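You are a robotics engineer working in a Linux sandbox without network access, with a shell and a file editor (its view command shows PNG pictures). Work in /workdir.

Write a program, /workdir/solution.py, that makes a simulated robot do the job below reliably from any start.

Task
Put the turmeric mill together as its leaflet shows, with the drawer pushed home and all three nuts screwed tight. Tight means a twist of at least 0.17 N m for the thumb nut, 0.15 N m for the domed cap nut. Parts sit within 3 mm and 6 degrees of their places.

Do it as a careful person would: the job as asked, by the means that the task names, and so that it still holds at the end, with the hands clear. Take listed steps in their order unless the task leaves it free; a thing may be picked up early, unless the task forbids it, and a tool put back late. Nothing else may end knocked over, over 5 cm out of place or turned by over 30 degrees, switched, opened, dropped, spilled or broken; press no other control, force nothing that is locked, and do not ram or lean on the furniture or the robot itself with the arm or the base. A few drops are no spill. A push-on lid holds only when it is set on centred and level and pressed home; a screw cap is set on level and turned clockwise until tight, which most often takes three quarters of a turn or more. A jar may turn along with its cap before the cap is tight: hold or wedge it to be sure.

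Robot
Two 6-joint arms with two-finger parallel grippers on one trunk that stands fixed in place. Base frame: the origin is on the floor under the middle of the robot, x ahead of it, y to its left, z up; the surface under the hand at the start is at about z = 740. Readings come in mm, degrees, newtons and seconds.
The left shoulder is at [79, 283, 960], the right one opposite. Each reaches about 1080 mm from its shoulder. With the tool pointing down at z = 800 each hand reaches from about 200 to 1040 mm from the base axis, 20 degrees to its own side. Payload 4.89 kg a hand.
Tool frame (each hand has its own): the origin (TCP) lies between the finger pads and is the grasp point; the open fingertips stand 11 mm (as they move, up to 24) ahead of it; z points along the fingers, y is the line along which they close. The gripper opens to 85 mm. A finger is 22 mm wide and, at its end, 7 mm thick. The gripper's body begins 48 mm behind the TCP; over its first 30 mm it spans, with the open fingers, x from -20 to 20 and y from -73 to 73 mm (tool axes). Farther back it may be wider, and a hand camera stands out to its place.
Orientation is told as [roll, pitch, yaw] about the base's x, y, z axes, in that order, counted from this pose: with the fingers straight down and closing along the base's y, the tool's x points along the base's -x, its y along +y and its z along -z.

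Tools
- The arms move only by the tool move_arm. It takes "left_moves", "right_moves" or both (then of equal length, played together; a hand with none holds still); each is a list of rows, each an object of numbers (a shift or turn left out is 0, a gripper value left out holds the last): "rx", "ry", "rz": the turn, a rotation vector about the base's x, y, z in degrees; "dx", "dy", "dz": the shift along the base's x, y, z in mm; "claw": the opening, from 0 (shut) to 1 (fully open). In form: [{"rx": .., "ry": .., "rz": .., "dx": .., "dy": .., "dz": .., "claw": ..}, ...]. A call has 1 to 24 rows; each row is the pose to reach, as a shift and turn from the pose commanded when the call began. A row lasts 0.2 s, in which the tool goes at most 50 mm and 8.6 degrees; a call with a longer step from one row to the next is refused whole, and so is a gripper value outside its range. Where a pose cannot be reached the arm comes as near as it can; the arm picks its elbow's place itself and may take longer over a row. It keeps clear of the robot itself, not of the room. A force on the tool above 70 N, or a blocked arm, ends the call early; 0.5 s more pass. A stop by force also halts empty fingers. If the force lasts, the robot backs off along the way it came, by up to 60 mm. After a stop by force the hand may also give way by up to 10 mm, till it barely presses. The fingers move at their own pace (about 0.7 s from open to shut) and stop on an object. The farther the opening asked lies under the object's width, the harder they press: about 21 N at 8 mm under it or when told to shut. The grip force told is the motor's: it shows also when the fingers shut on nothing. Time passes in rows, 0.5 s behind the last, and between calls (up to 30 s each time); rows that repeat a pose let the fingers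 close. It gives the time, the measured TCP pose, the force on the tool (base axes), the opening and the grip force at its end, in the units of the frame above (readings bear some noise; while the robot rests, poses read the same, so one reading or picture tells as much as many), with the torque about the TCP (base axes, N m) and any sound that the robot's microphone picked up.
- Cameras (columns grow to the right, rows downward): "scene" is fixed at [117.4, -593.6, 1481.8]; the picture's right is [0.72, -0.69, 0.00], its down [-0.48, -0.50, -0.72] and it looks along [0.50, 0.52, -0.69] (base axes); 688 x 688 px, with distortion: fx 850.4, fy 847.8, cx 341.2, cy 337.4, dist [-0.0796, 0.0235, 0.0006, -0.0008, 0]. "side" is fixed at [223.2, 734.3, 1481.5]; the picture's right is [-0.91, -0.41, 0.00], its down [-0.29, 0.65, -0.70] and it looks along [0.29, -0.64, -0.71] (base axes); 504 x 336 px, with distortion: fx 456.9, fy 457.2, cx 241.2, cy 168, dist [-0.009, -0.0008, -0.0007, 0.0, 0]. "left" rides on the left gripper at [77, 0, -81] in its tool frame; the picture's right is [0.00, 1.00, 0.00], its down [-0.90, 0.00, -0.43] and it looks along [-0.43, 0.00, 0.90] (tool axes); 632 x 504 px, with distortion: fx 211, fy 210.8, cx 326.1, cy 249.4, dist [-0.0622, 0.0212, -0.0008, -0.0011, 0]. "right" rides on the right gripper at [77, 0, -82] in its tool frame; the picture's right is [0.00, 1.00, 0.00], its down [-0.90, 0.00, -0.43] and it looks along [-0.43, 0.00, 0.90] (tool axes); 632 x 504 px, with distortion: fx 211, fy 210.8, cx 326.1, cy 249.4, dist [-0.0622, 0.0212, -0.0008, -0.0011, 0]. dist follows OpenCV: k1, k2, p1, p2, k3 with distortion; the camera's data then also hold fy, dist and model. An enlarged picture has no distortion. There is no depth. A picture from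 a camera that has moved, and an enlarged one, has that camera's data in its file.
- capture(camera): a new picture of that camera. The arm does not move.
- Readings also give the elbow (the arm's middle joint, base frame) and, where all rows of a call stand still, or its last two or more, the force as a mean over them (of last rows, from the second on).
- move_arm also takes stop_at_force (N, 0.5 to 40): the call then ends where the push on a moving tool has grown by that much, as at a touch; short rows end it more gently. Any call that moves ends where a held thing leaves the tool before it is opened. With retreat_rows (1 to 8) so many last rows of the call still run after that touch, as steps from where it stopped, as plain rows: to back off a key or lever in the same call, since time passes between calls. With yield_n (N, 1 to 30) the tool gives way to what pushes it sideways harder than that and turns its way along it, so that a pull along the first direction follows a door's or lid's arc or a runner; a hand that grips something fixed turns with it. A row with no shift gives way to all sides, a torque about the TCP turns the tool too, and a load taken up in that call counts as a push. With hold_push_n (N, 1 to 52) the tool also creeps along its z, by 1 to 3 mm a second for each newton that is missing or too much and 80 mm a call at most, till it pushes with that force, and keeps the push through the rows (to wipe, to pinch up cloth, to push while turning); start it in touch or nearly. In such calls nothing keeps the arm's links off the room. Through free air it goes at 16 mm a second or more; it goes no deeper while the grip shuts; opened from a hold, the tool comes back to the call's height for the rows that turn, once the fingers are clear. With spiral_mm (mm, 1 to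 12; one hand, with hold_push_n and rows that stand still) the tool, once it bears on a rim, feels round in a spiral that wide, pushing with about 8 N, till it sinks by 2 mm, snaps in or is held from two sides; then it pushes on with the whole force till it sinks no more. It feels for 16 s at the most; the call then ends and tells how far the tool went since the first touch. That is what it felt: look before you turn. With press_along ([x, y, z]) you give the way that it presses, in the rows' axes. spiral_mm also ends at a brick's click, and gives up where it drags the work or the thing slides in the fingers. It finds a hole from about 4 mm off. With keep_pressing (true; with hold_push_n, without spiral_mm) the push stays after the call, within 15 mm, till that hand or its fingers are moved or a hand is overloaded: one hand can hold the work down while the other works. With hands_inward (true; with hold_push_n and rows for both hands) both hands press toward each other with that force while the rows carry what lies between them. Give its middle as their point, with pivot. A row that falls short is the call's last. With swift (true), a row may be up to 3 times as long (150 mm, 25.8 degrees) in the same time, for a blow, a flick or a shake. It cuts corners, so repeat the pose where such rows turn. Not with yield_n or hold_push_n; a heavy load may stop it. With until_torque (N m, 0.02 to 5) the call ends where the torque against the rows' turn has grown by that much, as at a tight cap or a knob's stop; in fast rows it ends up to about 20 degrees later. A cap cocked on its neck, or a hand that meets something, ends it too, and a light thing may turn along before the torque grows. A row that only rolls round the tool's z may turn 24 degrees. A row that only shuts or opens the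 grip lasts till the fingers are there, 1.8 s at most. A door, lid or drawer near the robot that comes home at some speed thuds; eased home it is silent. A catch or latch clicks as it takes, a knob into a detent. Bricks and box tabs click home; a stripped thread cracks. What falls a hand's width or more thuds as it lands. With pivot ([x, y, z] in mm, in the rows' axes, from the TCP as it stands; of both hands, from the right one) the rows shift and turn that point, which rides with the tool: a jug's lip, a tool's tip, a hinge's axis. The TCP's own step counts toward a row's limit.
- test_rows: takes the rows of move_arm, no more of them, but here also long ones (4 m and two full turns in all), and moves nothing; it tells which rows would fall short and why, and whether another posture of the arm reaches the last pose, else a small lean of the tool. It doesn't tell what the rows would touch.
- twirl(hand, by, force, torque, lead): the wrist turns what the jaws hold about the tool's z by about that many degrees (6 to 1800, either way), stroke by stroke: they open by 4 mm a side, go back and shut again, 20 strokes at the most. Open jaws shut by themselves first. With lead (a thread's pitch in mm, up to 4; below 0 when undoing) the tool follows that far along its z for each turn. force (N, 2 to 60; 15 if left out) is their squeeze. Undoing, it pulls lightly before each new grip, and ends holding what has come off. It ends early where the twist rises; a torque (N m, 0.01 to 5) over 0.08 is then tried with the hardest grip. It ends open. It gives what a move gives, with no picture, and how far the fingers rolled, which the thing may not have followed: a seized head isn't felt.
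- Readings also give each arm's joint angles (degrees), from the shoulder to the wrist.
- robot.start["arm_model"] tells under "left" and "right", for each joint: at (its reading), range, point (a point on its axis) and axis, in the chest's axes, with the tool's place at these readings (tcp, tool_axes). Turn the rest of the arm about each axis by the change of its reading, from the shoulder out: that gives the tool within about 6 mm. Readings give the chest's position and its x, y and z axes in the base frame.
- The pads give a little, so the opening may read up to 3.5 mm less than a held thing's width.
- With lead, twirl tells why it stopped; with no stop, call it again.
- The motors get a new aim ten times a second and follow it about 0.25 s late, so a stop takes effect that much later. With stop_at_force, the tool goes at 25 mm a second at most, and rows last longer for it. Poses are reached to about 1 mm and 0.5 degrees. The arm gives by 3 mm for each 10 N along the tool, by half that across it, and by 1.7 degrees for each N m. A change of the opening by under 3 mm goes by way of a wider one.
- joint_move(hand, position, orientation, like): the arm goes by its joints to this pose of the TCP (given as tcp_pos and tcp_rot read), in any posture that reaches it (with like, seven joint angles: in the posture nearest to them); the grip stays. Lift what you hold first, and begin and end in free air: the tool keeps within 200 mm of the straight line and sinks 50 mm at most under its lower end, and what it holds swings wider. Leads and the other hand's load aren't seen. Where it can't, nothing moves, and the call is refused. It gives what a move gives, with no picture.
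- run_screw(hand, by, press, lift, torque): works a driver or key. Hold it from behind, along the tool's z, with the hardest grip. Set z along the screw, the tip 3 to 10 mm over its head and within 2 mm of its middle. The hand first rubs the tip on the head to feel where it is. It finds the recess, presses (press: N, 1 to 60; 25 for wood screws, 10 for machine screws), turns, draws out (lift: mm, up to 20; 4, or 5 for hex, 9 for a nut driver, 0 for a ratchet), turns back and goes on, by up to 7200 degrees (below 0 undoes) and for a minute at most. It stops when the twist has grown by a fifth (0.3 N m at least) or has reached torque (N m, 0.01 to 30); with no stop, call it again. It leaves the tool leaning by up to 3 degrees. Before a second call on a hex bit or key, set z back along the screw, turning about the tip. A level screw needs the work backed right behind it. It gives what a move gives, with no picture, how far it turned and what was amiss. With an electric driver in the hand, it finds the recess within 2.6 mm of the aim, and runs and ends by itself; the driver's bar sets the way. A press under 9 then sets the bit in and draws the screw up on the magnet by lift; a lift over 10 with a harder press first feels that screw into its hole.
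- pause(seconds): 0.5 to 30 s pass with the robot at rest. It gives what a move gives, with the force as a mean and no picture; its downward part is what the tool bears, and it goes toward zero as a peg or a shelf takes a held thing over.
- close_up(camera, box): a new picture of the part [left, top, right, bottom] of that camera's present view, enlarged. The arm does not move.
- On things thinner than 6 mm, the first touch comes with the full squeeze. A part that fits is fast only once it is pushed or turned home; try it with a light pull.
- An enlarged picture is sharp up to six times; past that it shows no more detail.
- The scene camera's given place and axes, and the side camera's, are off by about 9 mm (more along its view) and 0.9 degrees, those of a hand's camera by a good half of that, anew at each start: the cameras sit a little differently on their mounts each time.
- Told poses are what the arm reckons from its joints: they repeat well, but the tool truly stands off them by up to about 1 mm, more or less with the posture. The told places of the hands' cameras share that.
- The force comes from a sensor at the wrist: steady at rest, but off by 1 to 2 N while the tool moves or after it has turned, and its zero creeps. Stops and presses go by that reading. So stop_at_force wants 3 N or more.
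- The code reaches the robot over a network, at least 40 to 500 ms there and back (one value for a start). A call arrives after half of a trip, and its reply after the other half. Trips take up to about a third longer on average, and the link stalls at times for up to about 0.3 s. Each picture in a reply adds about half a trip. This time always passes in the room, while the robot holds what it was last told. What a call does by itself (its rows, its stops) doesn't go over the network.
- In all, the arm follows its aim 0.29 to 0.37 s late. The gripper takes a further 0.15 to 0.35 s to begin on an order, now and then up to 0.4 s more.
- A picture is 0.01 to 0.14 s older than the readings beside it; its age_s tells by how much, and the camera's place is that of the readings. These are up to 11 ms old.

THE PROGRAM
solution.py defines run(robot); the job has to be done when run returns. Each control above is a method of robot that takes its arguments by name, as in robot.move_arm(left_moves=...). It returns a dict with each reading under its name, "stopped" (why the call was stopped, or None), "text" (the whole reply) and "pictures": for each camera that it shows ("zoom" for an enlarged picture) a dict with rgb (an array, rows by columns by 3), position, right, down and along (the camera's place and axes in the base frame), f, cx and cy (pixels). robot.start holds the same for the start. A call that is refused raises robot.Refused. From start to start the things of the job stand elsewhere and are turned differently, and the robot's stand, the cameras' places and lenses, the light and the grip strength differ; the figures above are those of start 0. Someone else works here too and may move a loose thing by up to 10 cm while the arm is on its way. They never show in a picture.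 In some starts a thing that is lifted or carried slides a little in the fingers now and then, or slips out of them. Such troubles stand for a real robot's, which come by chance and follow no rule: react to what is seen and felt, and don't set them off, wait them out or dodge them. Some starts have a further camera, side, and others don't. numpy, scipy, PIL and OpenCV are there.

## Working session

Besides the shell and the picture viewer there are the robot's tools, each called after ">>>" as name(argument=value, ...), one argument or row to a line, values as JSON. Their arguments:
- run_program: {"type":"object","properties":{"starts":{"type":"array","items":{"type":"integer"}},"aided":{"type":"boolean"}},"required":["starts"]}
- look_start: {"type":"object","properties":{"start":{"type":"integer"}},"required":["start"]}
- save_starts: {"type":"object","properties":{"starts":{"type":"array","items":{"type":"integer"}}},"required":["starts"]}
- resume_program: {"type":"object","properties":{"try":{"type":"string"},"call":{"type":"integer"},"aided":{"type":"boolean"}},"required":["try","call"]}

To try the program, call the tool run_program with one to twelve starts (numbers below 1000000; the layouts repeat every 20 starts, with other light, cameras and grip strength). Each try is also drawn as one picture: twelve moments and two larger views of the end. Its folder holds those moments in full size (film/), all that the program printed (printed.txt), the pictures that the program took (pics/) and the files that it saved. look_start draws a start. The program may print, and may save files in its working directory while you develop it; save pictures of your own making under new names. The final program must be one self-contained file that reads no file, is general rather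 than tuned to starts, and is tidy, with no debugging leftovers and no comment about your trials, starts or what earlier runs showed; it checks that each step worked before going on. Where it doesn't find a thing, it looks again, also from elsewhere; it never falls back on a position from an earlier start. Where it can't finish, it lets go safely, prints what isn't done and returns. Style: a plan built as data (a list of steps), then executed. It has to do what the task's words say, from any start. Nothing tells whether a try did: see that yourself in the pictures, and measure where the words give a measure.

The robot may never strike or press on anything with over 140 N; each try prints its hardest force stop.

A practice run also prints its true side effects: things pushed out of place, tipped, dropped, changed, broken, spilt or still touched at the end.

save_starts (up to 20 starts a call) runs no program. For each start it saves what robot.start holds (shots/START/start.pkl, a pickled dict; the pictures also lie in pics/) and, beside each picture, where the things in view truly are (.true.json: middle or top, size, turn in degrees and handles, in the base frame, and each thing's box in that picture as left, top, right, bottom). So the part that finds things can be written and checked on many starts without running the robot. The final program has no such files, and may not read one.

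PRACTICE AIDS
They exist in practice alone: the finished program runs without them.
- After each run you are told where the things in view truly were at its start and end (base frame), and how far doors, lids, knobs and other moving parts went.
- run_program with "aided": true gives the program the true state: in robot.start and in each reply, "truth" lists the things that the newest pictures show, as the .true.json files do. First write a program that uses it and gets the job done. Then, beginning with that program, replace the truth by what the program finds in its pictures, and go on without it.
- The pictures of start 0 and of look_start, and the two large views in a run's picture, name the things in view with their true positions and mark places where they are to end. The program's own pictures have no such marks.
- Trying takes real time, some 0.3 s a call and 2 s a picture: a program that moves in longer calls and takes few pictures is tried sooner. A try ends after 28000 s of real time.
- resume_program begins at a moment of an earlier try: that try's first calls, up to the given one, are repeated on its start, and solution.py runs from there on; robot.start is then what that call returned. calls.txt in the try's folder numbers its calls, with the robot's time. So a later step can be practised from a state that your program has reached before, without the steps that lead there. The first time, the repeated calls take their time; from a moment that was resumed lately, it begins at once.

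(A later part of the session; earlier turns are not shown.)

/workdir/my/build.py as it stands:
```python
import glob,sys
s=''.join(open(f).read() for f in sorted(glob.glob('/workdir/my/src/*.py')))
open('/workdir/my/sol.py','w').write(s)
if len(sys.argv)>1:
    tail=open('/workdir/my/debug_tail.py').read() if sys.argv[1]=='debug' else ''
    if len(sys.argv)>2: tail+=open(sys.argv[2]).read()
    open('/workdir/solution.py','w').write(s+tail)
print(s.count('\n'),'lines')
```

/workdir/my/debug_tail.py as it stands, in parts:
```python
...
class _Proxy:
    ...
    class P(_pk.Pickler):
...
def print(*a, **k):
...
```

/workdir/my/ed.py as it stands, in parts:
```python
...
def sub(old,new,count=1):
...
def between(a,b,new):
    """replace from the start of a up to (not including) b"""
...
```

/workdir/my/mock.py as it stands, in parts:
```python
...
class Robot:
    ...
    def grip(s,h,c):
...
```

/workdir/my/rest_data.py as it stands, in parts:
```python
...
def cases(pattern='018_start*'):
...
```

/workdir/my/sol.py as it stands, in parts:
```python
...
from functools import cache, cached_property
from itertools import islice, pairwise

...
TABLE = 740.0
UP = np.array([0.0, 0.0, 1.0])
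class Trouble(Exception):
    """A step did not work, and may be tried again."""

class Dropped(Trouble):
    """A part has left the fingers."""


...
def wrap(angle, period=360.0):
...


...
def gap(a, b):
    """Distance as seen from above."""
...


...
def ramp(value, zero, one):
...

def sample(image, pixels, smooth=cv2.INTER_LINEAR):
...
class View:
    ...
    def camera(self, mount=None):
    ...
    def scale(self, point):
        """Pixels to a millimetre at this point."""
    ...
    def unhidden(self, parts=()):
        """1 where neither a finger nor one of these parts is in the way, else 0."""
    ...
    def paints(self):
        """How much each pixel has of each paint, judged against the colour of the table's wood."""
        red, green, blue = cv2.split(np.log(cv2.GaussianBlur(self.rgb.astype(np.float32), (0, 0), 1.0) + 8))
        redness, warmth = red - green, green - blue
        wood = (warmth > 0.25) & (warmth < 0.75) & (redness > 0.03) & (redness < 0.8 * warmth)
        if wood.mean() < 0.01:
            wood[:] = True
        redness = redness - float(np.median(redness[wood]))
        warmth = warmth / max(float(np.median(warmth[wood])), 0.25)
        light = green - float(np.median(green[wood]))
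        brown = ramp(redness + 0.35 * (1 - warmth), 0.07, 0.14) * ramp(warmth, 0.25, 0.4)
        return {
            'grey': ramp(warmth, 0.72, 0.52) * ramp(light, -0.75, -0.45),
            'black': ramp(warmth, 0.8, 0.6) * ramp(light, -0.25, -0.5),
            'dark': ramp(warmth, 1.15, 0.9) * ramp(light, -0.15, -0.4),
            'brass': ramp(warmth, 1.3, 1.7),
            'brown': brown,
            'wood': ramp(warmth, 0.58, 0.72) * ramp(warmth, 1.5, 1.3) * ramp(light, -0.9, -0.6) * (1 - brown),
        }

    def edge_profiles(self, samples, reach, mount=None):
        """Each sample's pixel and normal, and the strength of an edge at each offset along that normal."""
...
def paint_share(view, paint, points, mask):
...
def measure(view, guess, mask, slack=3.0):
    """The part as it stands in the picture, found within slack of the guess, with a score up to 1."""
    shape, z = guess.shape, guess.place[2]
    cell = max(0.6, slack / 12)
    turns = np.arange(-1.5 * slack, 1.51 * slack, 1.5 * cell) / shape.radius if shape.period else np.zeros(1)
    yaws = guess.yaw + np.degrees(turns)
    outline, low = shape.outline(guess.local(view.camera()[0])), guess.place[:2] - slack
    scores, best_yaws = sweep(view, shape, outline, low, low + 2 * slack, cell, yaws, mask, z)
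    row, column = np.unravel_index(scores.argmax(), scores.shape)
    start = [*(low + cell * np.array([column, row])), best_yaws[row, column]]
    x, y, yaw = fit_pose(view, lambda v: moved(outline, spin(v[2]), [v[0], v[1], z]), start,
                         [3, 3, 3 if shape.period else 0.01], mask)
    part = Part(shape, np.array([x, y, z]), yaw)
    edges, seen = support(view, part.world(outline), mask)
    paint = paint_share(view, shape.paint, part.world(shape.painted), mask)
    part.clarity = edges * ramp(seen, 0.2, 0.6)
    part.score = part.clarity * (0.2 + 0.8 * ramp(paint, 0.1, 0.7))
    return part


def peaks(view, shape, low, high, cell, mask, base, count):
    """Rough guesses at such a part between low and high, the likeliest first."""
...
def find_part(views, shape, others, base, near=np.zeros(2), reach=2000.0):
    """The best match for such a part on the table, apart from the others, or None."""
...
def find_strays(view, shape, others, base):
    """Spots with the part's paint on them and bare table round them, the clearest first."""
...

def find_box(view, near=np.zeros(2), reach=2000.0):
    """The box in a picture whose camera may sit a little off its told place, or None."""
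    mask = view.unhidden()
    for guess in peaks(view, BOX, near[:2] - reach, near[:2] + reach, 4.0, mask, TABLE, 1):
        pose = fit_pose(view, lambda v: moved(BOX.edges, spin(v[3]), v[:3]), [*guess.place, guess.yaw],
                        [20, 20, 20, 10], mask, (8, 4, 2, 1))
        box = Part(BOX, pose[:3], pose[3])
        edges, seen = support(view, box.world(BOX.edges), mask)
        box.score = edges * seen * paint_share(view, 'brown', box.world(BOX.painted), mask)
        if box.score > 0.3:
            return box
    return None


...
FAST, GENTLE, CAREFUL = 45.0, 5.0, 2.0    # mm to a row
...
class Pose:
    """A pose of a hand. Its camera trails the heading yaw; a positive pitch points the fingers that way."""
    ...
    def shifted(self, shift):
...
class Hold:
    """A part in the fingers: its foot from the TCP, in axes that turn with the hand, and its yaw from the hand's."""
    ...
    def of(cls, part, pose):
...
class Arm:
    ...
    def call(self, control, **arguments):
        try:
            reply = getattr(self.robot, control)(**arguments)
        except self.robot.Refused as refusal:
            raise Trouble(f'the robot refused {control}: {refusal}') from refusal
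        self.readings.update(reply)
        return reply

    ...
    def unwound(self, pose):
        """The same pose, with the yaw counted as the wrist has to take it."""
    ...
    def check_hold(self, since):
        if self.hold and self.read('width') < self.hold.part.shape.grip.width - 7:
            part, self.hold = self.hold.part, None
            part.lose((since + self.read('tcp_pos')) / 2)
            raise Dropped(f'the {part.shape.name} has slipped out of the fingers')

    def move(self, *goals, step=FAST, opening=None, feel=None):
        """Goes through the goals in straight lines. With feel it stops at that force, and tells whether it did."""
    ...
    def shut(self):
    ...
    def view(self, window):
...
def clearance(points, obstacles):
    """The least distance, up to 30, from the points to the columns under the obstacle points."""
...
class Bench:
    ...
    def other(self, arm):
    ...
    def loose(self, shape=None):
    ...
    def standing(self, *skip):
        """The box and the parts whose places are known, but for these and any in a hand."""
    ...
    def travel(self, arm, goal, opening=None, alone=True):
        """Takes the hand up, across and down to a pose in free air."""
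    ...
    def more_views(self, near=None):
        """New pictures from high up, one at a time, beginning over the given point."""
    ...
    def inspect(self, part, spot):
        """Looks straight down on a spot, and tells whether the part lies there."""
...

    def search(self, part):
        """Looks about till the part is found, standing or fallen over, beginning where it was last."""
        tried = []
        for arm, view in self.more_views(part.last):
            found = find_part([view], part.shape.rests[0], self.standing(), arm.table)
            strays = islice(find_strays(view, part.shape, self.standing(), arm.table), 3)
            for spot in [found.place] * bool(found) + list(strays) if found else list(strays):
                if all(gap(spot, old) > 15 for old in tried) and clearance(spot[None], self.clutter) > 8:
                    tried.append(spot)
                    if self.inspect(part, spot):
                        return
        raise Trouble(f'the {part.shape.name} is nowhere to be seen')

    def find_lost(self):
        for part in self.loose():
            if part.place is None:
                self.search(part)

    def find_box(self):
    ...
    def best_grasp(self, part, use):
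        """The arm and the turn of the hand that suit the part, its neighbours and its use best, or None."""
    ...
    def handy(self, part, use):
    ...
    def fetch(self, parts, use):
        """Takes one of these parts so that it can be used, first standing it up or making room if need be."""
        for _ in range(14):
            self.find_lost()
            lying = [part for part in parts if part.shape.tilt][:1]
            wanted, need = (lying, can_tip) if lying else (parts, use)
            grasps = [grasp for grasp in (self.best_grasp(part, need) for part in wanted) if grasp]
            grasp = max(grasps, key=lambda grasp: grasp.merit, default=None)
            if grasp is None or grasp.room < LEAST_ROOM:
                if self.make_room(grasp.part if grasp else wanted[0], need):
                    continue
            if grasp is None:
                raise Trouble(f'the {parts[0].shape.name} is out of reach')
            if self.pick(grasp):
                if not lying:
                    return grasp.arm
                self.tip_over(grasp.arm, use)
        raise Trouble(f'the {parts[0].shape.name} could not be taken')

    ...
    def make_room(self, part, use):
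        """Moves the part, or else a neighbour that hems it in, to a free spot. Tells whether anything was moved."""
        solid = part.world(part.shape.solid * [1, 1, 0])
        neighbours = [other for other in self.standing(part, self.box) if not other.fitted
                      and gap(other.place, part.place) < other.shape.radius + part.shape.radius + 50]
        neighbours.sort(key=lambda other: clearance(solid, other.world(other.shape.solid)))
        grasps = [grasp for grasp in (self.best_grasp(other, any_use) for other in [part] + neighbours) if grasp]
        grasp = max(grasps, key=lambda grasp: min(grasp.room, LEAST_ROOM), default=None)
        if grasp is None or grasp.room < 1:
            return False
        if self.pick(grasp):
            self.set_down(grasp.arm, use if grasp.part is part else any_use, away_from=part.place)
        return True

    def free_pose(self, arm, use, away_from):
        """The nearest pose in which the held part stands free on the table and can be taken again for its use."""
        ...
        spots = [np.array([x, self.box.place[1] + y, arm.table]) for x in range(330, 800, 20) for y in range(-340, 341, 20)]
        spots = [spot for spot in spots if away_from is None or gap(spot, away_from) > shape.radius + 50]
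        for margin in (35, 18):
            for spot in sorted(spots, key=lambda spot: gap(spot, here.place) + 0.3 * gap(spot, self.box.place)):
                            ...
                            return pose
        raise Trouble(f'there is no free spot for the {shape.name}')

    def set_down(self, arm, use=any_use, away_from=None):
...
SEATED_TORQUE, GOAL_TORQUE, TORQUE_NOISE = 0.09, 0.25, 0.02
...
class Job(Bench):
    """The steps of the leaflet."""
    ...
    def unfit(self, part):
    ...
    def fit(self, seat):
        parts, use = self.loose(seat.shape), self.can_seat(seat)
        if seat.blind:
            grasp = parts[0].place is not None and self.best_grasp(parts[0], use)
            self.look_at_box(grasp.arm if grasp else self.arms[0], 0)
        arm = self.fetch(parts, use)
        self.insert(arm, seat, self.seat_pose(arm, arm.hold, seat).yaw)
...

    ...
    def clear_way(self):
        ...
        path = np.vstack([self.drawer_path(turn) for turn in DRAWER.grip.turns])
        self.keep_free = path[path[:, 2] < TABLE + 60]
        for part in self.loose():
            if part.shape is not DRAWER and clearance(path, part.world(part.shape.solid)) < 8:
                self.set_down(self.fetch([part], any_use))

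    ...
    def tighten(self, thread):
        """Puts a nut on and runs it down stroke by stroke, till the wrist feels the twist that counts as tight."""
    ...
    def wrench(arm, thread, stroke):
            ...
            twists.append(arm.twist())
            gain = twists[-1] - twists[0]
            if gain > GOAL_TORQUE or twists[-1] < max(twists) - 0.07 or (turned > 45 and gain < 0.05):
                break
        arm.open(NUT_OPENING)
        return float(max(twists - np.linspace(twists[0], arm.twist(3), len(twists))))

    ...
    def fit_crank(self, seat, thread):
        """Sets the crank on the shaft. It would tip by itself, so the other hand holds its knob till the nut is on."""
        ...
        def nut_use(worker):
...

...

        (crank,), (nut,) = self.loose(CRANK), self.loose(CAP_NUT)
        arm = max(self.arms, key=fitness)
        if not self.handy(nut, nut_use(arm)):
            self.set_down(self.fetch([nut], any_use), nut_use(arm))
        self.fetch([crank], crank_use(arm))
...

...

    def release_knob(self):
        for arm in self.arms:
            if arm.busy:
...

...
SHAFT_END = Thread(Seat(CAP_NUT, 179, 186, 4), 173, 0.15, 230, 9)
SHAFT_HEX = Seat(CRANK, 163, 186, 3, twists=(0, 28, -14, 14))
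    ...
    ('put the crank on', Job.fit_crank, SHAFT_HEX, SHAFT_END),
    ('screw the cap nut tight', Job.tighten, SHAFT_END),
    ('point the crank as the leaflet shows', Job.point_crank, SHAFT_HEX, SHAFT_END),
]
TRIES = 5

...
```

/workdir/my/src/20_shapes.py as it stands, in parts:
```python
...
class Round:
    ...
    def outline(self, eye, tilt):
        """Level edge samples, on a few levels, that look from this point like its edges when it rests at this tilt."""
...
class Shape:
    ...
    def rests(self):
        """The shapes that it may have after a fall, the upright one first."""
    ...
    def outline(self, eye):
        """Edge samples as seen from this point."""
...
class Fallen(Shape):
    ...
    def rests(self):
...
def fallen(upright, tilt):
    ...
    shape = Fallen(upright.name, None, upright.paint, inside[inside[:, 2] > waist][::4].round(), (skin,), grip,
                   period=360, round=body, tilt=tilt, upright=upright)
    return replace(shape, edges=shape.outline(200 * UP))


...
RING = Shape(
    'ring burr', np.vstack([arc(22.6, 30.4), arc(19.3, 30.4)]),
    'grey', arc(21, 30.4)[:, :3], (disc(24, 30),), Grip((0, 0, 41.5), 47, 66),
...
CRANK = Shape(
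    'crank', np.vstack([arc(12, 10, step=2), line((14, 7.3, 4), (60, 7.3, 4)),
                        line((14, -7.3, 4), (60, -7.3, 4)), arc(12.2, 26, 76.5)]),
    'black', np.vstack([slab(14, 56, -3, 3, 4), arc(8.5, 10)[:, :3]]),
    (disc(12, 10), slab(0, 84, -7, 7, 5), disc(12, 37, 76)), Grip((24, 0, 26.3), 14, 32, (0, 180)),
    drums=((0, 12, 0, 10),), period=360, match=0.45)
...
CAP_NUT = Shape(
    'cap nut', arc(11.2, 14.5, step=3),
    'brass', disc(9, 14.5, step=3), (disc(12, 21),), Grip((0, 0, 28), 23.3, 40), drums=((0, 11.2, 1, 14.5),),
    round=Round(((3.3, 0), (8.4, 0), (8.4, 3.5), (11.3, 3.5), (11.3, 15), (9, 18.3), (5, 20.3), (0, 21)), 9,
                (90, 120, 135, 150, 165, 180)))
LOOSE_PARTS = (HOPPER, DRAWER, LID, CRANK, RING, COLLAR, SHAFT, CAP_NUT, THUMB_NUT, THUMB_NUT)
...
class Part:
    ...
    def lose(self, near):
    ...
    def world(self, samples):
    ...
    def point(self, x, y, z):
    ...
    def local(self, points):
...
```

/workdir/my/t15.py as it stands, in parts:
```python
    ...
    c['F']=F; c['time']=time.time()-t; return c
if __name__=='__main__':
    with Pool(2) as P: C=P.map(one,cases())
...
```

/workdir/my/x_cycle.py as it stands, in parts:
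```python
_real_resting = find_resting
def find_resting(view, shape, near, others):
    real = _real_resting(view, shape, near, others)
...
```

```bash
cd /workdir/my; cat ed.py; cat mock_extra.py; cat x_cycle.py; python3 - <<'E'
from ed import *
between('def find_resting(view, shape, near, others):','def find_box(view','''def evidence(view, part, mask):
    """How much of a round part's edges the picture shows, less how much of them it doesn't."""
    samples = part.world(part.shape.round.outline(part.local(view.camera()[0]), part.shape.tilt))
    slack, strengths = max(0.5 * view.scale(samples.mean(0)), 1.0), []
    for ways in (samples[:, 3:], np.cross(samples[:, 3:], UP)):
        pixels, _, offsets, strength = view.edge_profiles(np.hstack([samples[:, :3], ways]), slack)
        strengths.append(strength[:, np.abs(offsets) <= slack].max(1) ** 2)
    along, across = strengths
    return float(((along - across) / (along + across + 0.015 ** 2) - 0.5) @ sample(mask, pixels[None])[0])


def find_resting(view, shape, near, others):
    """The part near this spot, in whichever way of resting explains most of a picture from straight above, or None."""
    mask, found = view.unhidden(others), []
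    for rest in shape.rests:
        low, high = near[:2] - rest.radius - 5, near[:2] + rest.radius + 5
        for guess in peaks(view, rest, low, high, 1.0, mask, near[2], 1):
            turns = (0, 90, 180, 270) if rest.tilt % 180 else (0,)
            found += [measure(view, replace(guess, yaw=guess.yaw + turn), mask) for turn in turns]
    found = [part for part in found if part.score > part.shape.match]
    return max(found, key=lambda part: evidence(view, part, mask) if shape.round else part.score, default=None)


''')
E
python3 build.py
cat > t17.py <<'E'
import sys,time,pickle; from sol import *; import sol,rd; from rest_data import cases
from multiprocessing import Pool
SH={s.name:s for s in LOOSE_PARTS}
def right(c,tilt,yaw):
    if c['name']=='collar' and c['tilt']==180: return tilt==0
    if abs(tilt-c['tilt'])>16: return False
    if c['yaw'] is None or c['tilt'] in(0,180): return True
    return abs(wrap(yaw-c['yaw'],180 if c['name'] in('collar','ring burr') else 360))<15
def one(c):
    v=rd.view(c['run'],c['call']); sh=SH[c['name']]; near=v.guesses[-1][1]+[3,-2,0]; t=time.time(); L=[]
    m0=sol.measure
    def m(*a):
        p=m0(*a); L.append((p.shape.tilt,round(p.yaw),round(p.score,2),round(p.clarity,2),round(evidence(v,p,a[2]),1))); return p
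    sol.measure=m
    p=sol.find_resting(v,sh,near,[]); sol.measure=m0
    good=[l for l in L if right(c,*l[:2])]; bad=[l for l in L if not right(c,*l[:2])]
    return f"{'ok ' if p and right(c,p.shape.tilt,p.yaw) else 'BAD'} {c['name']} {c['run'][9:]}:{c['call']} t{c['tilt']} y{c['yaw']} good {max(good,key=lambda l:l[4],default=None)} bad {max(bad,key=lambda l:l[4],default=None)} {time.time()-t:.1f}s"
if __name__=='__main__':
    with Pool(2) as P: print('\n'.join(sorted(P.map(one,cases()),key=lambda s:s[4:8])).replace('np.float64',''))
E
time python3 t17.py
```

```text
import glob
def sub(old,new,count=1):
    hits=[p for p in sorted(glob.glob('/workdir/my/src/*.py')) if old in open(p).read()]
    assert len(hits)==1,(len(hits),old)
    s=open(hits[0]).read(); assert count==0 or s.count(old)==count,(s.count(old),old)
    open(hits[0],'w').write(s.replace(old,new))
def between(a,b,new):
    """replace from the start of a up to (not including) b"""
    hits=[p for p in sorted(glob.glob('/workdir/my/src/*.py')) if a in open(p).read()]
    assert len(hits)==1,(len(hits),a)
    s=open(hits[0]).read(); assert s.count(a)==1,a
    i=s.index(a); j=s.index(b,i+len(a)) if b else len(s)
    open(hits[0],'w').write(s[:i]+new+s[j:])
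import os
if os.environ.get('G'):
    _bg=Bench.best_grasp
    def bg(s,p,u):
        g=_bg(s,p,u); print('    best_grasp',p.shape.name,p.place.round(),round(p.yaw),g and (g.arm.name,g.turn,round(g.room,1))); return g
    Bench.best_grasp=bg
sol.peaks=lambda v,sh,*a:iter([copy([p for p in R.parts if p.shape.name==sh.name][0])])

_real_resting = find_resting
def find_resting(view, shape, near, others):
    real = _real_resting(view, shape, near, others)
    exp = _D.get('expect')
    ts = _D['fresh'].get(_NAMES.get(shape.name, shape.name), [])
    t = min(ts, key=lambda t: gap(t['centre'], near), default=None)
    _log('   RESTING', view.number, shape.name, 'expected', exp and (exp.shape.tilt, round(exp.yaw)), 'real', real and (real.shape.tilt, round(real.yaw), round(real.score, 2)), 'truth', t and (t['tilt'], t['centre'], t['yaw']))
    if exp is None or t is None: return real
    want = min(exp.shape.tilt, 360 - exp.shape.tilt)
    if abs(t['tilt'] - want) > 8: return real
    place = at_height(t['centre'], near[2]) - (15 * heading(exp.yaw) if shape.name == 'burr shaft' and want else 0)
    return measure(view, Part(exp.shape, place, exp.yaw), view.unhidden(), 4.0)
_tip = Bench.tip_over
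def _tip_over(self, arm, use):
    part, hold = arm.hold.part, arm.hold.tipped()
    part.shape, arm.hold = hold.part.shape, replace(hold, part=part)
    self.set_down(arm, can_tip if part.shape.tilt else use)
    if part.shape.name == 'burr shaft' and part.shape.tilt == 270:
        part.shape, part.yaw = SHAFT.rests[1], part.yaw + 180
    _D['expect'] = Part(part.shape, part.place, part.yaw)
    part.lose(part.place)
    if part.shape.tilt:
        a, view = next(self.more_views(part.last + np.array([60, 70, 0])))
        _log('   STRAYS', view.number, [_r(s - part.last, 0) for s in islice(find_strays(view, part.shape, self.standing(), a.table), 4)])
    self.inspect(part, part.last)
    _D['expect'] = None
Bench.tip_over = _tip_over
for _s in (THUMB_NUT, CAP_NUT, RING, COLLAR, SHAFT):
    for _t in (360, 270, 180, 90, 95.3):
        object.__setattr__(fallen(_s, _t), 'match', 0.15)
def _cycle(job, k):
    key = int(job.arms[0].robot.start['left_tcp_pos'][0] * 10) + k
    shape = (THUMB_NUT, CAP_NUT, RING, COLLAR, SHAFT)[key % 5]
    part = job.loose(shape)[0]
    if _D.setdefault('begun', {}).get(k) is None:
        _D['begun'][k] = 1
        part.shape, part.yaw = fallen(shape, 360), 90 if part.place[1] < 0 else -90
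    arm = job.fetch([part], any_use)
    job.set_down(arm)
    print('cycled', shape.name)
TRIES = 3
PLAN = PLAN[:4] + [('cycle a', _cycle, 0), ('cycle b', _cycle, 1)]
1840 lines
ok  burr shaft 0:39 t95 y270 good (95.3, 262, (0.6), (0.6), 5.0) bad (95.3, 445, (0.43), (0.43), -41.8) 2.4s
ok  burr shaft 0:52 t0 y89 good (0.0, 0, (0.63), (0.91), 31.1) bad (95.3, 262, (0.54), (0.54), 9.9) 2.9s
ok  burr shaft 11:138 t95 y288 good (95.3, 287, (0.53), (0.63), 58.8) bad (95.3, 468, (0.22), (0.46), -9.2) 2.3s
ok  burr shaft 11:150 t0 y109 good (0.0, 0, (0.85), (0.86), 49.7) bad (95.3, 164, (0.15), (0.15), -52.2) 2.5s
ok  burr shaft 5:112 t95 y271 good (95.3, 270, (0.44), (0.65), 60.4) bad (95.3, 448, (0.17), (0.38), -17.2) 2.8s
ok  burr shaft 5:125 t0 y90 good (0.0, 0, (0.79), (0.83), 53.5) bad (95.3, 271, (0.6), (0.6), -7.3) 2.3s
ok  burr shaft 6:39 t95 y3 good (95.3, 4, (0.54), (0.92), 62.4) bad (95.3, 183, (0.2), (0.5), -30.1) 2.6s
ok  burr shaft 6:61 t0 y93 good (0.0, 0, (0.35), (0.7), 32.6) bad (95.3, 301, (0.16), (0.33), -56.5) 2.4s
ok  cap nut 1:109 t90 y90 good (90, 89, (0.93), (0.93), 24.0) bad (0.0, 0, (0.74), (0.74), 11.7) 1.9s
ok  cap nut 1:123 t180 y271 good (180, 237, (0.93), (0.93), 34.5) bad (150, 283, (0.66), (0.66), 18.6) 1.5s
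ok  cap nut 1:137 t90 y287 good (90, 286, (0.93), (0.93), 23.6) bad (0.0, 0, (0.73), (0.73), 5.8) 1.2s
ok  cap nut 1:148 t0 y285 good (0.0, 0, (0.93), (0.93), 4.1) bad (165, 64, (0.59), (0.59), 0.9) 1.3s
ok  cap nut 10:42 t90 y46 good (90, 405, (0.86), (0.86), 21.3) bad (0.0, 0, (0.67), (0.67), 5.8) 1.4s
ok  cap nut 10:56 t180 y225 good (165, 335, (0.78), (0.78), 25.0) bad (150, 342, (0.64), (0.64), 7.0) 1.9s
BAD cap nut 10:68 t157 yNone good (150, 276, (0.23), (0.78), 57.9) bad (180, 327, (0.21), (0.72), 38.7) 1.3s
ok  cap nut 10:89 t180 yNone good (180, 149, (0.93), (0.93), 28.2) bad (150, 362, (0.67), (0.67), 7.3) 1.4s
ok  cap nut 16:102 t90 y95 good (90, 92, (0.87), (0.87), 17.9) bad (0.0, 0, (0.64), (0.64), 4.3) 1.8s
ok  cap nut 16:115 t180 y274 good (180, 258, (0.98), (0.98), 32.9) bad (150, 279, (0.68), (0.68), 8.1) 2.1s
ok  cap nut 16:138 t90 y300 good (90, 300, (0.84), (0.88), 18.8) bad (0.0, 0, (0.69), (0.69), 4.5) 1.6s
ok  cap nut 16:149 t0 y297 good (0.0, 0, (0.93), (0.93), 3.7) bad (90, 5, (0.77), (0.77), -3.8) 1.2s
ok  cap nut 2:39 t90 y99 good (90, 98, (0.92), (0.92), 23.2) bad (0.0, 0, (0.77), (0.77), 4.1) 1.3s
ok  cap nut 2:53 t180 y280 good (180, 16, (0.94), (0.94), 32.3) bad (150, 289, (0.67), (0.67), 13.8) 1.2s
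ok  cap nut 2:67 t90 y256 good (90, 256, (0.98), (0.98), 25.0) bad (0.0, 0, (0.59), (0.59), 5.9) 1.6s
BAD cap nut 2:79 t0 y260 good (0.0, 0, (0.91), (0.91), 4.9) bad (165, 203, (0.64), (0.64), 6.5) 1.9s
ok  cap nut 8:39 t90 y88 good (90, 86, (0.89), (0.89), 25.7) bad (0.0, 0, (0.74), (0.74), 7.3) 1.2s
ok  cap nut 8:52 t180 y268 good (180, 328, (0.99), (0.99), 39.5) bad (150, 11, (0.68), (0.68), 17.7) 1.3s
ok  cap nut 8:65 t90 y269 good (90, 270, (0.91), (0.91), 21.7) bad (165, 513, (0.66), (0.66), 13.5) 1.2s
BAD cap nut 8:76 t0 y272 good (0.0, 0, (0.92), (0.92), 7.6) bad (165, 526, (0.66), (0.66), 13.0) 1.2s
ok  collar 11:38 t90 y350 good (90, 350, (1.0), (1.0), 38.0) bad (0.0, 0, (0.12), (0.2), -32.1) 0.4s
ok  collar 11:51 t180 y81 good (0.0, 0, (0.94), (0.94), 50.8) bad (90, 423, (0.31), (0.31), -36.2) 0.4s
ok  collar 11:65 t90 y77 good (90, 78, (0.99), (0.99), 37.9) bad (0.0, 0, (0.12), (0.2), -34.3) 0.3s
ok  collar 11:77 t0 y79 good (0.0, 0, (0.92), (0.92), 51.2) bad (90, 519, (0.33), (0.33), -34.2) 0.3s
ok  collar 5:49 t90 y19 good (90, 19, (1.0), (1.0), 39.3) bad (0.0, 0, (0.13), (0.24), -34.7) 0.3s
ok  collar 5:63 t180 y199 good (0.0, 0, (0.94), (0.94), 50.8) bad (90, 420, (0.4), (0.4), -34.7) 0.3s
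ok  collar 5:76 t90 y176 good (90, 356, (1.0), (1.0), 38.6) bad (0.0, 0, (0.14), (0.26), -27.7) 0.5s
ok  collar 5:87 t0 y176 good (0.0, 0, (0.94), (0.94), 50.4) bad (90, 434, (0.37), (0.37), -32.0) 0.3s
ok  ring burr 10:123 t90 y231 good (90, 231, (0.63), (0.68), 49.4) bad (0.0, 0, (0.15), (0.23), -74.0) 0.7s
ok  ring burr 10:137 t180 y53 good (180, 25, (0.75), (0.75), 98.7) bad (0.0, 0, (0.47), (0.47), 27.4) 0.7s
ok  ring burr 10:151 t90 y283 good (90, 283, (0.65), (0.67), 48.2) bad (180, 50, (0.2), (0.24), -70.2) 0.7s
ok  ring burr 10:162 t0 y282 good (0.0, 0, (0.98), (0.98), 105.7) bad (180, 207, (0.47), (0.58), 25.8) 0.7s
ok  ring burr 3:39 t90 y43 good (90, 403, (0.51), (0.72), 45.1) bad (180, 157, (0.13), (0.19), -70.0) 0.6s
ok  ring burr 3:52 t180 y223 good (180, 201, (0.68), (0.68), 91.9) bad (0.0, 0, (0.54), (0.54), 18.4) 0.7s
ok  ring burr 8:111 t90 y122 good (90, 306, (0.45), (0.52), 31.2) bad (0.0, 0, (0.16), (0.24), -74.4) 1.1s
ok  ring burr 8:133 t0 yNone good (0.0, 0, (1.0), (1.0), 107.6) bad (180, 201, (0.39), (0.51), 19.6) 0.7s
ok  thumb nut 0:78 t90 y81 good (90, 80, (0.59), (0.59), 1.1) bad (0.0, 0, (0.37), (0.37), -14.6) 0.5s
ok  thumb nut 0:92 t180 y260 good (180, 357, (0.95), (0.95), 46.9) bad (0.0, 0, (0.99), (0.99), 19.5) 0.5s
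ok  thumb nut 0:106 t90 y281 good (90, 283, (0.6), (0.66), 9.7) bad (90, 461, (0.24), (0.47), -7.6) 0.4s
ok  thumb nut 0:117 t0 y282 good (0.0, 0, (1.0), (1.0), 25.9) bad (180, 60, (0.47), (0.47), -8.0) 0.4s
ok  thumb nut 1:49 t180 y81 good (180, 350, (0.99), (0.99), 55.0) bad (0.0, 0, (1.0), (1.0), 24.3) 0.5s
ok  thumb nut 1:62 t90 y59 good (90, 61, (0.52), (0.52), -2.0) bad (180, 292, (0.55), (0.55), -14.1) 0.4s
ok  thumb nut 1:73 t0 y59 good (0.0, 0, (1.0), (1.0), 25.1) bad (180, 79, (0.47), (0.47), -8.6) 0.3s
ok  thumb nut 16:38 t90 y81 good (90, 80, (0.74), (0.79), 17.6) bad (90, 261, (0.32), (0.63), 6.2) 0.3s
ok  thumb nut 16:53 t180 y81 good (180, 62, (1.0), (1.0), 60.7) bad (0.0, 0, (1.0), (1.0), 26.5) 0.3s
ok  thumb nut 16:67 t90 y99 good (90, 100, (0.64), (0.64), 8.3) bad (90, 281, (0.11), (0.48), -6.0) 0.4s
ok  thumb nut 16:78 t0 y100 good (0.0, 0, (1.0), (1.0), 28.7) bad (180, 349, (0.47), (0.47), -5.9) 0.3s
ok  thumb nut 6:95 t0 yNone good (0.0, 0, (0.99), (0.99), 19.6) bad (180, 362, (0.47), (0.47), -13.9) 0.3s
real	0m34.617s
user	1m2.699s
sys	0m1.425s
```

```bash
cd /workdir/my; cat rd.py | head -30; python3 rest_data.py 'cap nut'
```

```text
"""run data: pic(run,call) -> path; view(run,call) -> View; CLI: python3 rd.py [-wN] out cols run:call,call ..."""
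import glob,pickle,sys,re,cv2,numpy as np,functools
@functools.cache
def table(run):
    d=f'/workdir/runs/{run}'
    calls=[int(l.split()[0]) for l in open(d+'/log.txt') if re.match(r'\d+ close_up',l)]
    files=sorted(glob.glob(d+'/pics/*_zoom.png'),key=lambda f:int(f.split('/')[-1].split('_')[0]))
    return dict(zip(calls[::-1],files[::-1]))
def pic(run,call): return table(run)[call]
@functools.cache
def records(run): return pickle.load(open(f'/workdir/runs/{run}/views.pkl','rb'))
def view(run,call,rgb=True):
    import sol
    R=[r for r in records(run) if r[0]==call]; v=sol.View.__new__(sol.View); v.__dict__.update(R[0][1]); v.hand,v.truth=R[0][3]
    v.mount=[r[2] for r in records(run) if r[3][0]==v.hand][-1].copy(); v.guesses=[r[3] for r in R[1:]]
    if rgb: v.rgb=cv2.imread(pic(run,call))[:,:,::-1].copy()
    return v
if __name__=='__main__':
    from mont import mont
    a=sys.argv[1:]; w=480
    if a[0].startswith('-w'): w=int(a[0][2:]); a=a[1:]
    L=[]
    for s in a[2:]:
        r,c=s.split(':')
        for k in c.split(','):
            im=cv2.imread(pic(r,int(k))); cv2.putText(im,f'{r}:{k}',(4,20),0,0.7,(255,0,0),2); L.append(im)
    mont(L,a[0],int(a[1]),w=w,h=int(w*504/632))
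```

View /workdir/my/a.jpg

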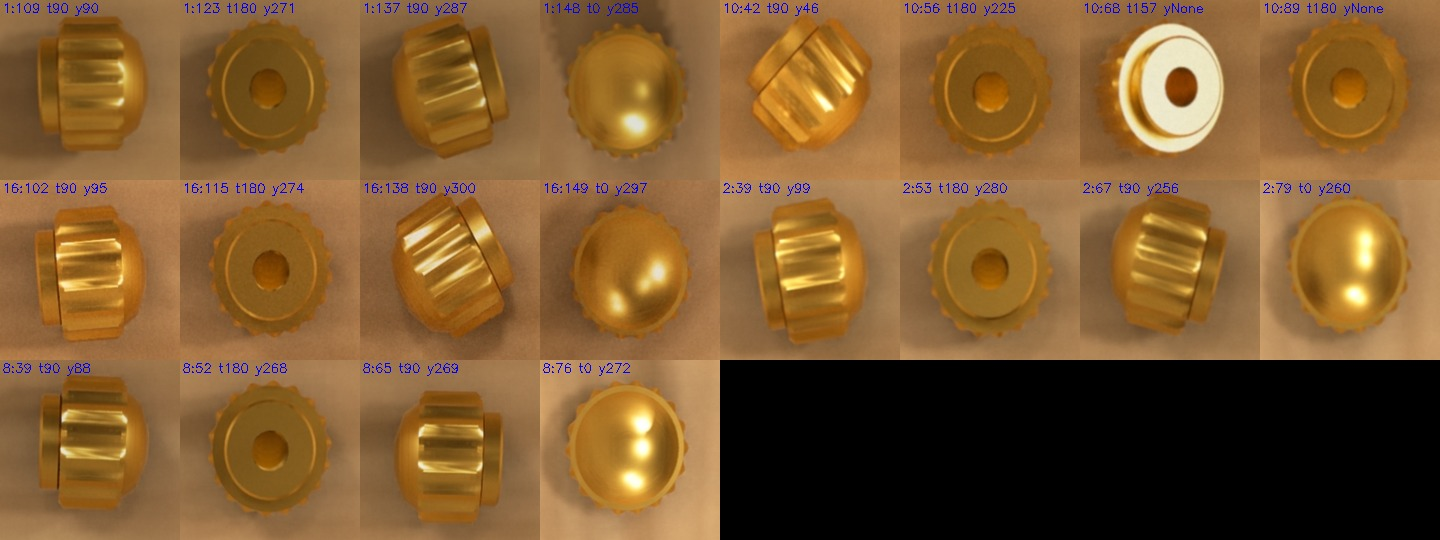

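```bash
cd /workdir/runs; for r in 017_start* 018_start*; do grep -B2 -A1 'slipped out' $r/log.txt | grep -v '^--' | grep -E 'STOP|slipped' | cut -c1-150 | sed "s/^/$r /"; done | head -60
```

```text
017_start10 33 70.7 r move<travel<set_down<clear_way 5  [709.8, -50.3, 789.8] [0.0, -0.2, 69.9] F [-0.6, -0.1, 0.2] T [0.03, -0.08, 0.01] w 0.0 33.8 STOP ['stoppe
017_start10 !!! 33 Could not slide the drawer in: the collar has slipped out of the fingers.
017_start10 61 136.1 l move<travel<insert<fit 16  [569.4, 14.1, 885.7] [0.0, -0.1, -21.6] F [1.7, 1.5, -1.3] T [-0.15, 0.17, -0.01] w 0.0 34.2 STOP ['heard: thud'
017_start10 !!! 61 Could not set the ring burr in: the ring burr has slipped out of the fingers.
017_start12 204 412.3 r move<travel<insert<tighten 24  [442.4, -94.2, 941.1] [-0.1, 0.0, 17.4] F [-0.2, 0.9, 0.0] T [-0.17, -0.03, 0.02] w 0.0 17.5 STOP ['heard: 
017_start12 !!! 204 Could not screw the second thumb nut tight: the thumb nut has slipped out of the fingers.
017_start17 51 135.8 l move<travel<insert<fit 11  [577.6, 27.3, 893.5] [-0.4, -0.2, -177.7] F [0.0, 0.0, -0.7] T [0.01, -0.02, -0.01] w 0.0 23.1 STOP ['stopped in
017_start17 !!! 51 Could not set the ring burr in: the ring burr has slipped out of the fingers.
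017_start3 87 211.4 r move<travel<insert<fit 11  [778.6, -65.0, 943.3] [0.2, -0.1, 0.5] F [-0.2, -1.6, -0.5] T [0.21, -0.05, -0.01] w 0.0 24.4 STOP ['stopped in 
017_start3 !!! 87 Could not stand the burr shaft in it: the burr shaft has slipped out of the fingers.
017_start5 202 479.9 r move<travel<insert<tighten 24  [815.1, 57.9, 911.3] [0.0, -0.1, -13.6] F [0.0, 0.5, 0.6] T [-0.08, -0.02, -0.01] w 0.0 17.1 STOP ['stopped
017_start5 !!! 202 Could not screw the second thumb nut tight: the thumb nut has slipped out of the fingers.
017_start5 351 815.8 r move<travel<insert<tighten 17  [690.9, 51.6, 969.3] [-0.2, 0.1, 132.2] F [1.9, 0.6, -1.6] T [-0.15, 0.18, -0.03] w 0.0 18.5 STOP ['heard: 
017_start5 !!! 351 Could not screw the cap nut tight: the cap nut has slipped out of the fingers.
017_start7 286 625.6 l move<travel<insert<fit_crank 24  [706.5, 228.2, 964.6] [-0.5, 0.2, 117.2] F [0.3, -0.1, -0.9] T [0.0, 0.05, 0.01] w 0.0 26.1 STOP ['stoppe
017_start7 !!! 286 Could not put the crank on: the crank has slipped out of the fingers.
017_start7 299 651.4 l move<travel<insert<fit_crank 24  [677.6, 172.3, 967.8] [0.0, -0.1, 65.4] F [0.1, -0.6, -0.9] T [0.1, 0.01, 0.02] w 0.0 26.7 STOP ['heard: 
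017_start7 !!! 299 Could not put the crank on: the crank has slipped out of the fingers.
017_start7 328 710.3 l move<travel<insert<tighten 24  [416.1, 24.4, 969.8] [0.1, -0.2, -14.9] F [-0.8, 0.4, -0.2] T [-0.01, -0.11, 0.01] w 0.0 25.7 STOP ['heard:
017_start7 !!! 328 Could not screw the cap nut tight: the cap nut has slipped out of the fingers.
017_start8 77 149.8 l move<travel<insert<fit 11  [739.2, 64.7, 939.3] [-0.1, 0.4, 0.2] F [2.1, 1.3, -2.7] T [-0.1, 0.21, 0.0] w 0.0 31.5 STOP ['stopped in row 8 
017_start8 !!! 77 Could not stand the burr shaft in it: the burr shaft has slipped out of the fingers.
017_start9 36 76.7 l move<insert_drawer<traced 19 {'stop_at_force': 5} [320.8, -73.0, 797.4] [0.2, 0.1, -178.3] F [-1.1, -0.7, 11.4] T [-0.09, -0.11, -0.01] w 29
017_start9 !!! 36 Could not slide the drawer in: the drawer has slipped out of the fingers.
018_start10 62 137.2 r move<travel<set_down<_tip_over 18  [504.7, -225.8, 793.2] [-0.1, 44.1, 20.4] F [-1.5, 1.5, 1.0] T [-0.16, -0.22, 0.2] w 0.0 28.7 STOP ['sto
018_start10 !!! 62 Could not cycle a: the cap nut has slipped out of the fingers.
018_start10 83 177.5 r move<travel<set_down<_tip_over 18  [422.5, -202.6, 822.8] [0.1, -6.5, -44.6] F [0.7, 1.9, -0.2] T [-0.29, 0.07, -0.03] w 0.0 31.8 STOP ['st
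018_start10 !!! 83 Could not cycle a: the cap nut has slipped out of the fingers.
018_start8 127 289.2 l move<travel<set_down<_tip_over 24  [512.9, 132.6, 831.1] [-0.2, 39.1, 5.4] F [1.9, 1.1, 5.1] T [-0.28, -0.21, -0.07] w 0.0 34.5 STOP ['sto
018_start8 !!! 127 Could not cycle b: the ring burr has slipped out of the fingers.
```

```bash
cd /workdir/my; cat strokes.py | head -20; python3 strokes.py w 017_start1 017_start12 017_start5 017_start17 017_start10 | cut -c1-260
```

```text
import re,sys,numpy as np
what=sys.argv[1]
for run in sys.argv[2:]:
    print('==',run); out=[]; step=''; L=open(f'/workdir/runs/{run}/log.txt').read().split('\n')
    for i,l in enumerate(L):
        if l.startswith('###'):
            if out: print(' '.join(out))
            out=[]; step=l
        m=re.match(r"(\d+) ([\d.]+) [lr] (\S+) (\d+) (\{.*?\})? ?(\[.*?\]) (\[.*?\]) F (\[.*?\]) T (\[.*?\]) w (\S+) (\S+) (STOP)?",l)
        if not m: continue
        n,t,kind,rows,kw,p,r,F,T,w,g,st=m.groups(); Tz=round(eval(T)[2]*100)
        if what=='w':
            if 'wrench' in kind: out.append(f"{Tz}" if float(w)<28 else f"({Tz})" if ('left' in l or True) and (kind.startswith('open') or l.split()[2]==hand) else '')
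            elif st and 'torque' in (kw or ''): hand=l.split()[2]; out.append(f"\n  {n} g{float(g):.0f} ut{eval(kw)['until_torque']:.2f} {Tz}:")
        elif ('cap' in step or 'point' in step or 'hand_over' in kind) and float(w)<28:
            t=[x for x in L[i+1:i+3] if x.startswith('      T')]
            v=re.findall(r'(shaft|crank|p nut) (\S+) z(\d+) t(\d+)',t[0]) if t else []
            d={a:(int(b),int(c),int(e)) for a,b,c,e in v}
            if len(d)==3: out.append(f"{'w' if 'wrench' in kind else 'P' if 'point' in step else ''}{(d['shaft'][0]-d['crank'][0])%360}/{d['p nut'][1]-900}")
    print(' '.join(out))
== 017_start1

  155 g20 ut0.09 -15:  (1)  (0) 9 3 -3 (-2)  (-4)  (-2) 
  167 g21 ut0.09 -27:  (-4)  (-4) 8 4 -1 (-4)  (-4)  (-4) 
  179 g21 ut0.09 -7:  (0)  (1) 8 11 14 19 16 22 21 14 (-5)  (-5)  (-3)

  257 g21 ut0.10 5: 
  264 g21 ut0.18 -1:  (4)  (4) 10 7 -6 (-1)  (3)  (1) 
  276 g21 ut0.18 -11:  (0)  (-1) 11 4 0 (-3)  (-2)  (-2) 
  287 g21 ut0.18 -9:  (-1)  (0) 9 3 2 -1 (-2)  (0)  (0) 
  299 g20 ut0.18 -4:  (-2)  (-2) 11 9 7 0 (0)  (0)  (-1) 
  312 g21 ut0.18 -6:  (0)  (1) 9 7 3 -3 (-1)  (-3)  (-2) 
  324 g21 ut0.18 2:  (0)  (0) 10 7 3 6 26 (1)  (2)  (2)

  465 g21 ut0.09 -7: 1 (1) 1 (1) 16 15 14 15 15 16 17 18 20 12 (-3) 2 (-4) 3 (-3)

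== 017_start12

  167 g20 ut0.09 -13: (1)  (1)  8 2 -2 (-1) (-1)  (0)  
  179 g21 ut0.09 -3: (1)  (1)  6 9 9 13 13 18 22 24 17 14 (-3) (-4)  (-4) 

== 017_start5

  181 g23 ut0.22 -15:  (-1)  (0) 5 1 4 22 28 (2)  (2)  (0)

  264 g24 ut0.14 -22:  (0)  (0) 17 14 10 5 (0)  (-2)  (-1) 
  277 g23 ut0.14 -1: 
  284 g24 ut0.18 -23:  (1)  (1) 21 21 16 14 7 (0)  (1)  (0)

== 017_start17

  162 g29 ut0.10 0:  (0)  (1) 5 7 6 3 8 10 15 18 22 27 (-1)  (-1)  (-1)

  242 g28 ut0.09 -13:  (-1)  (0) 10 7 7 11 19 24 29 (0)  (1)  (0)

  372 g28 ut0.09 -16: 3 (1) 1 (-1) 9 16 17 19 13 0 (0) 2 (-1) 1 (0)

== 017_start10

  171 g42 ut0.10 -3:  (1)  (2) 9 14 18 26 27 (-1)  (0)  (0)

  243 g42 ut0.10 -11:  (1)  (0) 14 21 25 31 (-1)  (0)  (-2)

  360 g41 ut0.09 -9: -5 (0) -4 (0) 10 11 11 13 13 15 16 17 17 22 21 28 (-3) -1 (-3) 2 (-3)
```

```bash
cd /workdir/my; python3 - <<'E'
from ed import *
sub('''    return max(found, key=lambda part: evidence(view, part, mask) if shape.round else part.score, default=None)
''','''    return max(found, key=lambda part: 50 * part.clarity + (evidence(view, part, mask) if shape.round else 0), default=None)
''')
sub('''            'brown': brown,
''','''            'brown': brown,
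            'glare': ramp(np.minimum(red, blue), 5.3, 5.45),
''')
sub('''    paint = paint_share(view, shape.paint, part.world(shape.painted), mask)
''','''    paint, glare = (paint_share(view, kind, part.world(shape.painted), mask) for kind in (shape.paint, 'glare'))
''')
sub("(0.2 + 0.8 * ramp(paint, 0.1, 0.7))","(0.2 + 0.8 * ramp(paint + glare / 2, 0.1, 0.7))")
sub("period=360, round=body, tilt=tilt, upright=upright)","period=360, match=0.3, round=body, tilt=tilt, upright=upright)")
sub('''class Dropped(Trouble):
    """A part has left the fingers."""
''','''class Missing(Trouble):
    """A part cannot be found, or cannot be taken where it lies."""
''')
sub("raise Dropped(","raise Trouble(")
between('    def search(self, part):','    def find_lost','''    def search(self, part):
        """Looks about till the part is found, standing or fallen over, beginning where it was last."""
        tried = []
        for arm, view in islice(self.more_views(part.last), 5 if any(arm.busy for arm in self.arms) else None):
            found = find_part([view], part.shape.rests[0], self.standing(), arm.table)
            strays = (spot for spot in find_strays(view, part.shape, self.standing(), arm.table)
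                      if clearance(spot[None], self.clutter) > 8)
            spots = chain([found.place] if found else [], strays)
            for spot in islice((spot for spot in spots if all(gap(spot, old) > 15 for old in tried)), 3):
                tried.append(spot)
                if self.inspect(part, spot):
                    return
        raise Missing(f'the {part.shape.name} is nowhere to be seen')

''')
sub("from itertools import islice, pairwise","from itertools import chain, islice, pairwise")
sub("raise Trouble(f'the {parts[0].shape.name} is out of reach')","raise Missing(f'the {parts[0].shape.name} is out of reach')")
sub("raise Trouble(f'the {parts[0].shape.name} could not be taken')","raise Missing(f'the {parts[0].shape.name} could not be taken')")
sub("raise Trouble(f'there is no free spot for the {shape.name}')","raise Missing(f'there is no free spot for the {shape.name}')")
sub('''        part.lose(part.place)
        self.inspect(part, part.last)
''','''        if not part.shape.tilt:
            part.lose(part.place)
            self.inspect(part, part.last)
''')
sub('''            self.set_down(grasp.arm, use if grasp.part is part else any_use, away_from=part.place)
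''','''            self.set_down(grasp.arm, *((use,) if grasp.part is part else (any_use, part)))
''')
sub('''        spots = [spot for spot in spots if away_from is None or gap(spot, away_from) > shape.radius + 50]
''','''        if away_from:
            spots = [spot for spot in spots if gap(spot, away_from.place) > shape.radius + away_from.shape.radius + 60]
''')
sub('''        if seat.blind:
            grasp = parts[0].place is not None and self.best_grasp(parts[0], use)
''','''        if seat.blind:
            self.find_lost()
            grasp = self.best_grasp(parts[0], use)
''')
sub('''        self.keep_free = path[path[:, 2] < TABLE + 60]
''','''        self.keep_free = path[path[:, 2] < TABLE + 60]
        self.find_lost()
''')
sub('''        (crank,), (nut,) = self.loose(CRANK), self.loose(CAP_NUT)
        arm = max(self.arms, key=fitness)
        if not self.handy(nut, nut_use(arm)):
''','''        self.find_lost()
        (crank,), (nut,) = self.loose(CRANK), self.loose(CAP_NUT)
        if nut.shape.tilt:
            self.set_down(self.fetch([nut], any_use))
        arm = max(self.arms, key=fitness)
        if not self.handy(nut, nut_use(arm)):
''')
sub('''            gain = twists[-1] - twists[0]
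            if gain > GOAL_TORQUE or twists[-1] < max(twists) - 0.07 or (turned > 45 and gain < 0.05):
                break
''','''            peak = max(twists) - twists[0]
            slipped = peak > thread.torque + TORQUE_NOISE and twists[-1] < max(twists) - 0.07
            if peak > GOAL_TORQUE or slipped or (turned > 45 and peak < 0.05):
                break
''')
sub('''    def release_knob(self):
''','''    def fasten_crank(self, seat, thread):
        """Screws the cap nut on. If it has got beyond the one free hand, the crank comes off again to free the other."""
        if seat not in self.seated:
            self.fit_crank(seat, thread)
        try:
            self.tighten(thread)
        except Missing:
            self.take_crank_off(self.seated[seat])
            raise

    def take_crank_off(self, crank):
        arm = min(self.arms, key=lambda arm: arm.busy)
        if arm.hold:
            self.set_down(arm)
        pose = arm.unwound(Pose(crank.point(*CRANK.grip.spot), crank.yaw))
        self.travel(arm, pose.shifted(55 * UP), CRANK.grip.opening)
        if arm.move(pose, step=GENTLE, feel=5) or abs(arm.shut() - CRANK.grip.width) > 3:
            raise Trouble('the fingers did not get round the crank')
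        self.unfit(crank)
        arm.hold = Hold.of(crank, pose)
        self.release_knob(arm)
        self.set_down(arm)

    def release_knob(self):
''')
sub("('screw the cap nut tight', Job.tighten, SHAFT_END)","('screw the cap nut tight', Job.fasten_crank, SHAFT_HEX, SHAFT_END)")
sub("TRIES = 5","TRIES = 8")
E
grep -n "busy" src/*.py
```

```text
src/40_arm.py:84:        self.hold, self.opening, self.parked, self.busy = None, FULL_OPEN, False, False
src/50_bench.py:70:        return np.vstack(points + [other.body(other.aim)] * other.busy)
src/50_bench.py:88:        if alone and not (other.parked or other.busy):
src/50_bench.py:123:                         for arm in self.arms if not arm.busy}
src/50_bench.py:133:                   for arm in self.arms for yaw in range(-135, 136, 45) if not arm.busy]
src/50_bench.py:151:        for arm, view in islice(self.more_views(part.last), 5 if any(arm.busy for arm in self.arms) else None):
src/50_bench.py:255:        for arm in [arm for arm in self.arms if not arm.busy]:
src/60_job.py:223:        arm = max((arm for arm in self.arms if not arm.busy), key=lambda arm: use(arm, None) - arm.parked)
src/60_job.py:328:        arm.busy = True
src/60_job.py:332:            arm.busy, helper.busy = False, True
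src/60_job.py:353:        arm = min(self.arms, key=lambda arm: arm.busy)
src/60_job.py:367:            if arm.busy:
src/60_job.py:370:                arm.busy = False
src/60_job.py:411:            elif not (arm.busy or arm.parked):
```

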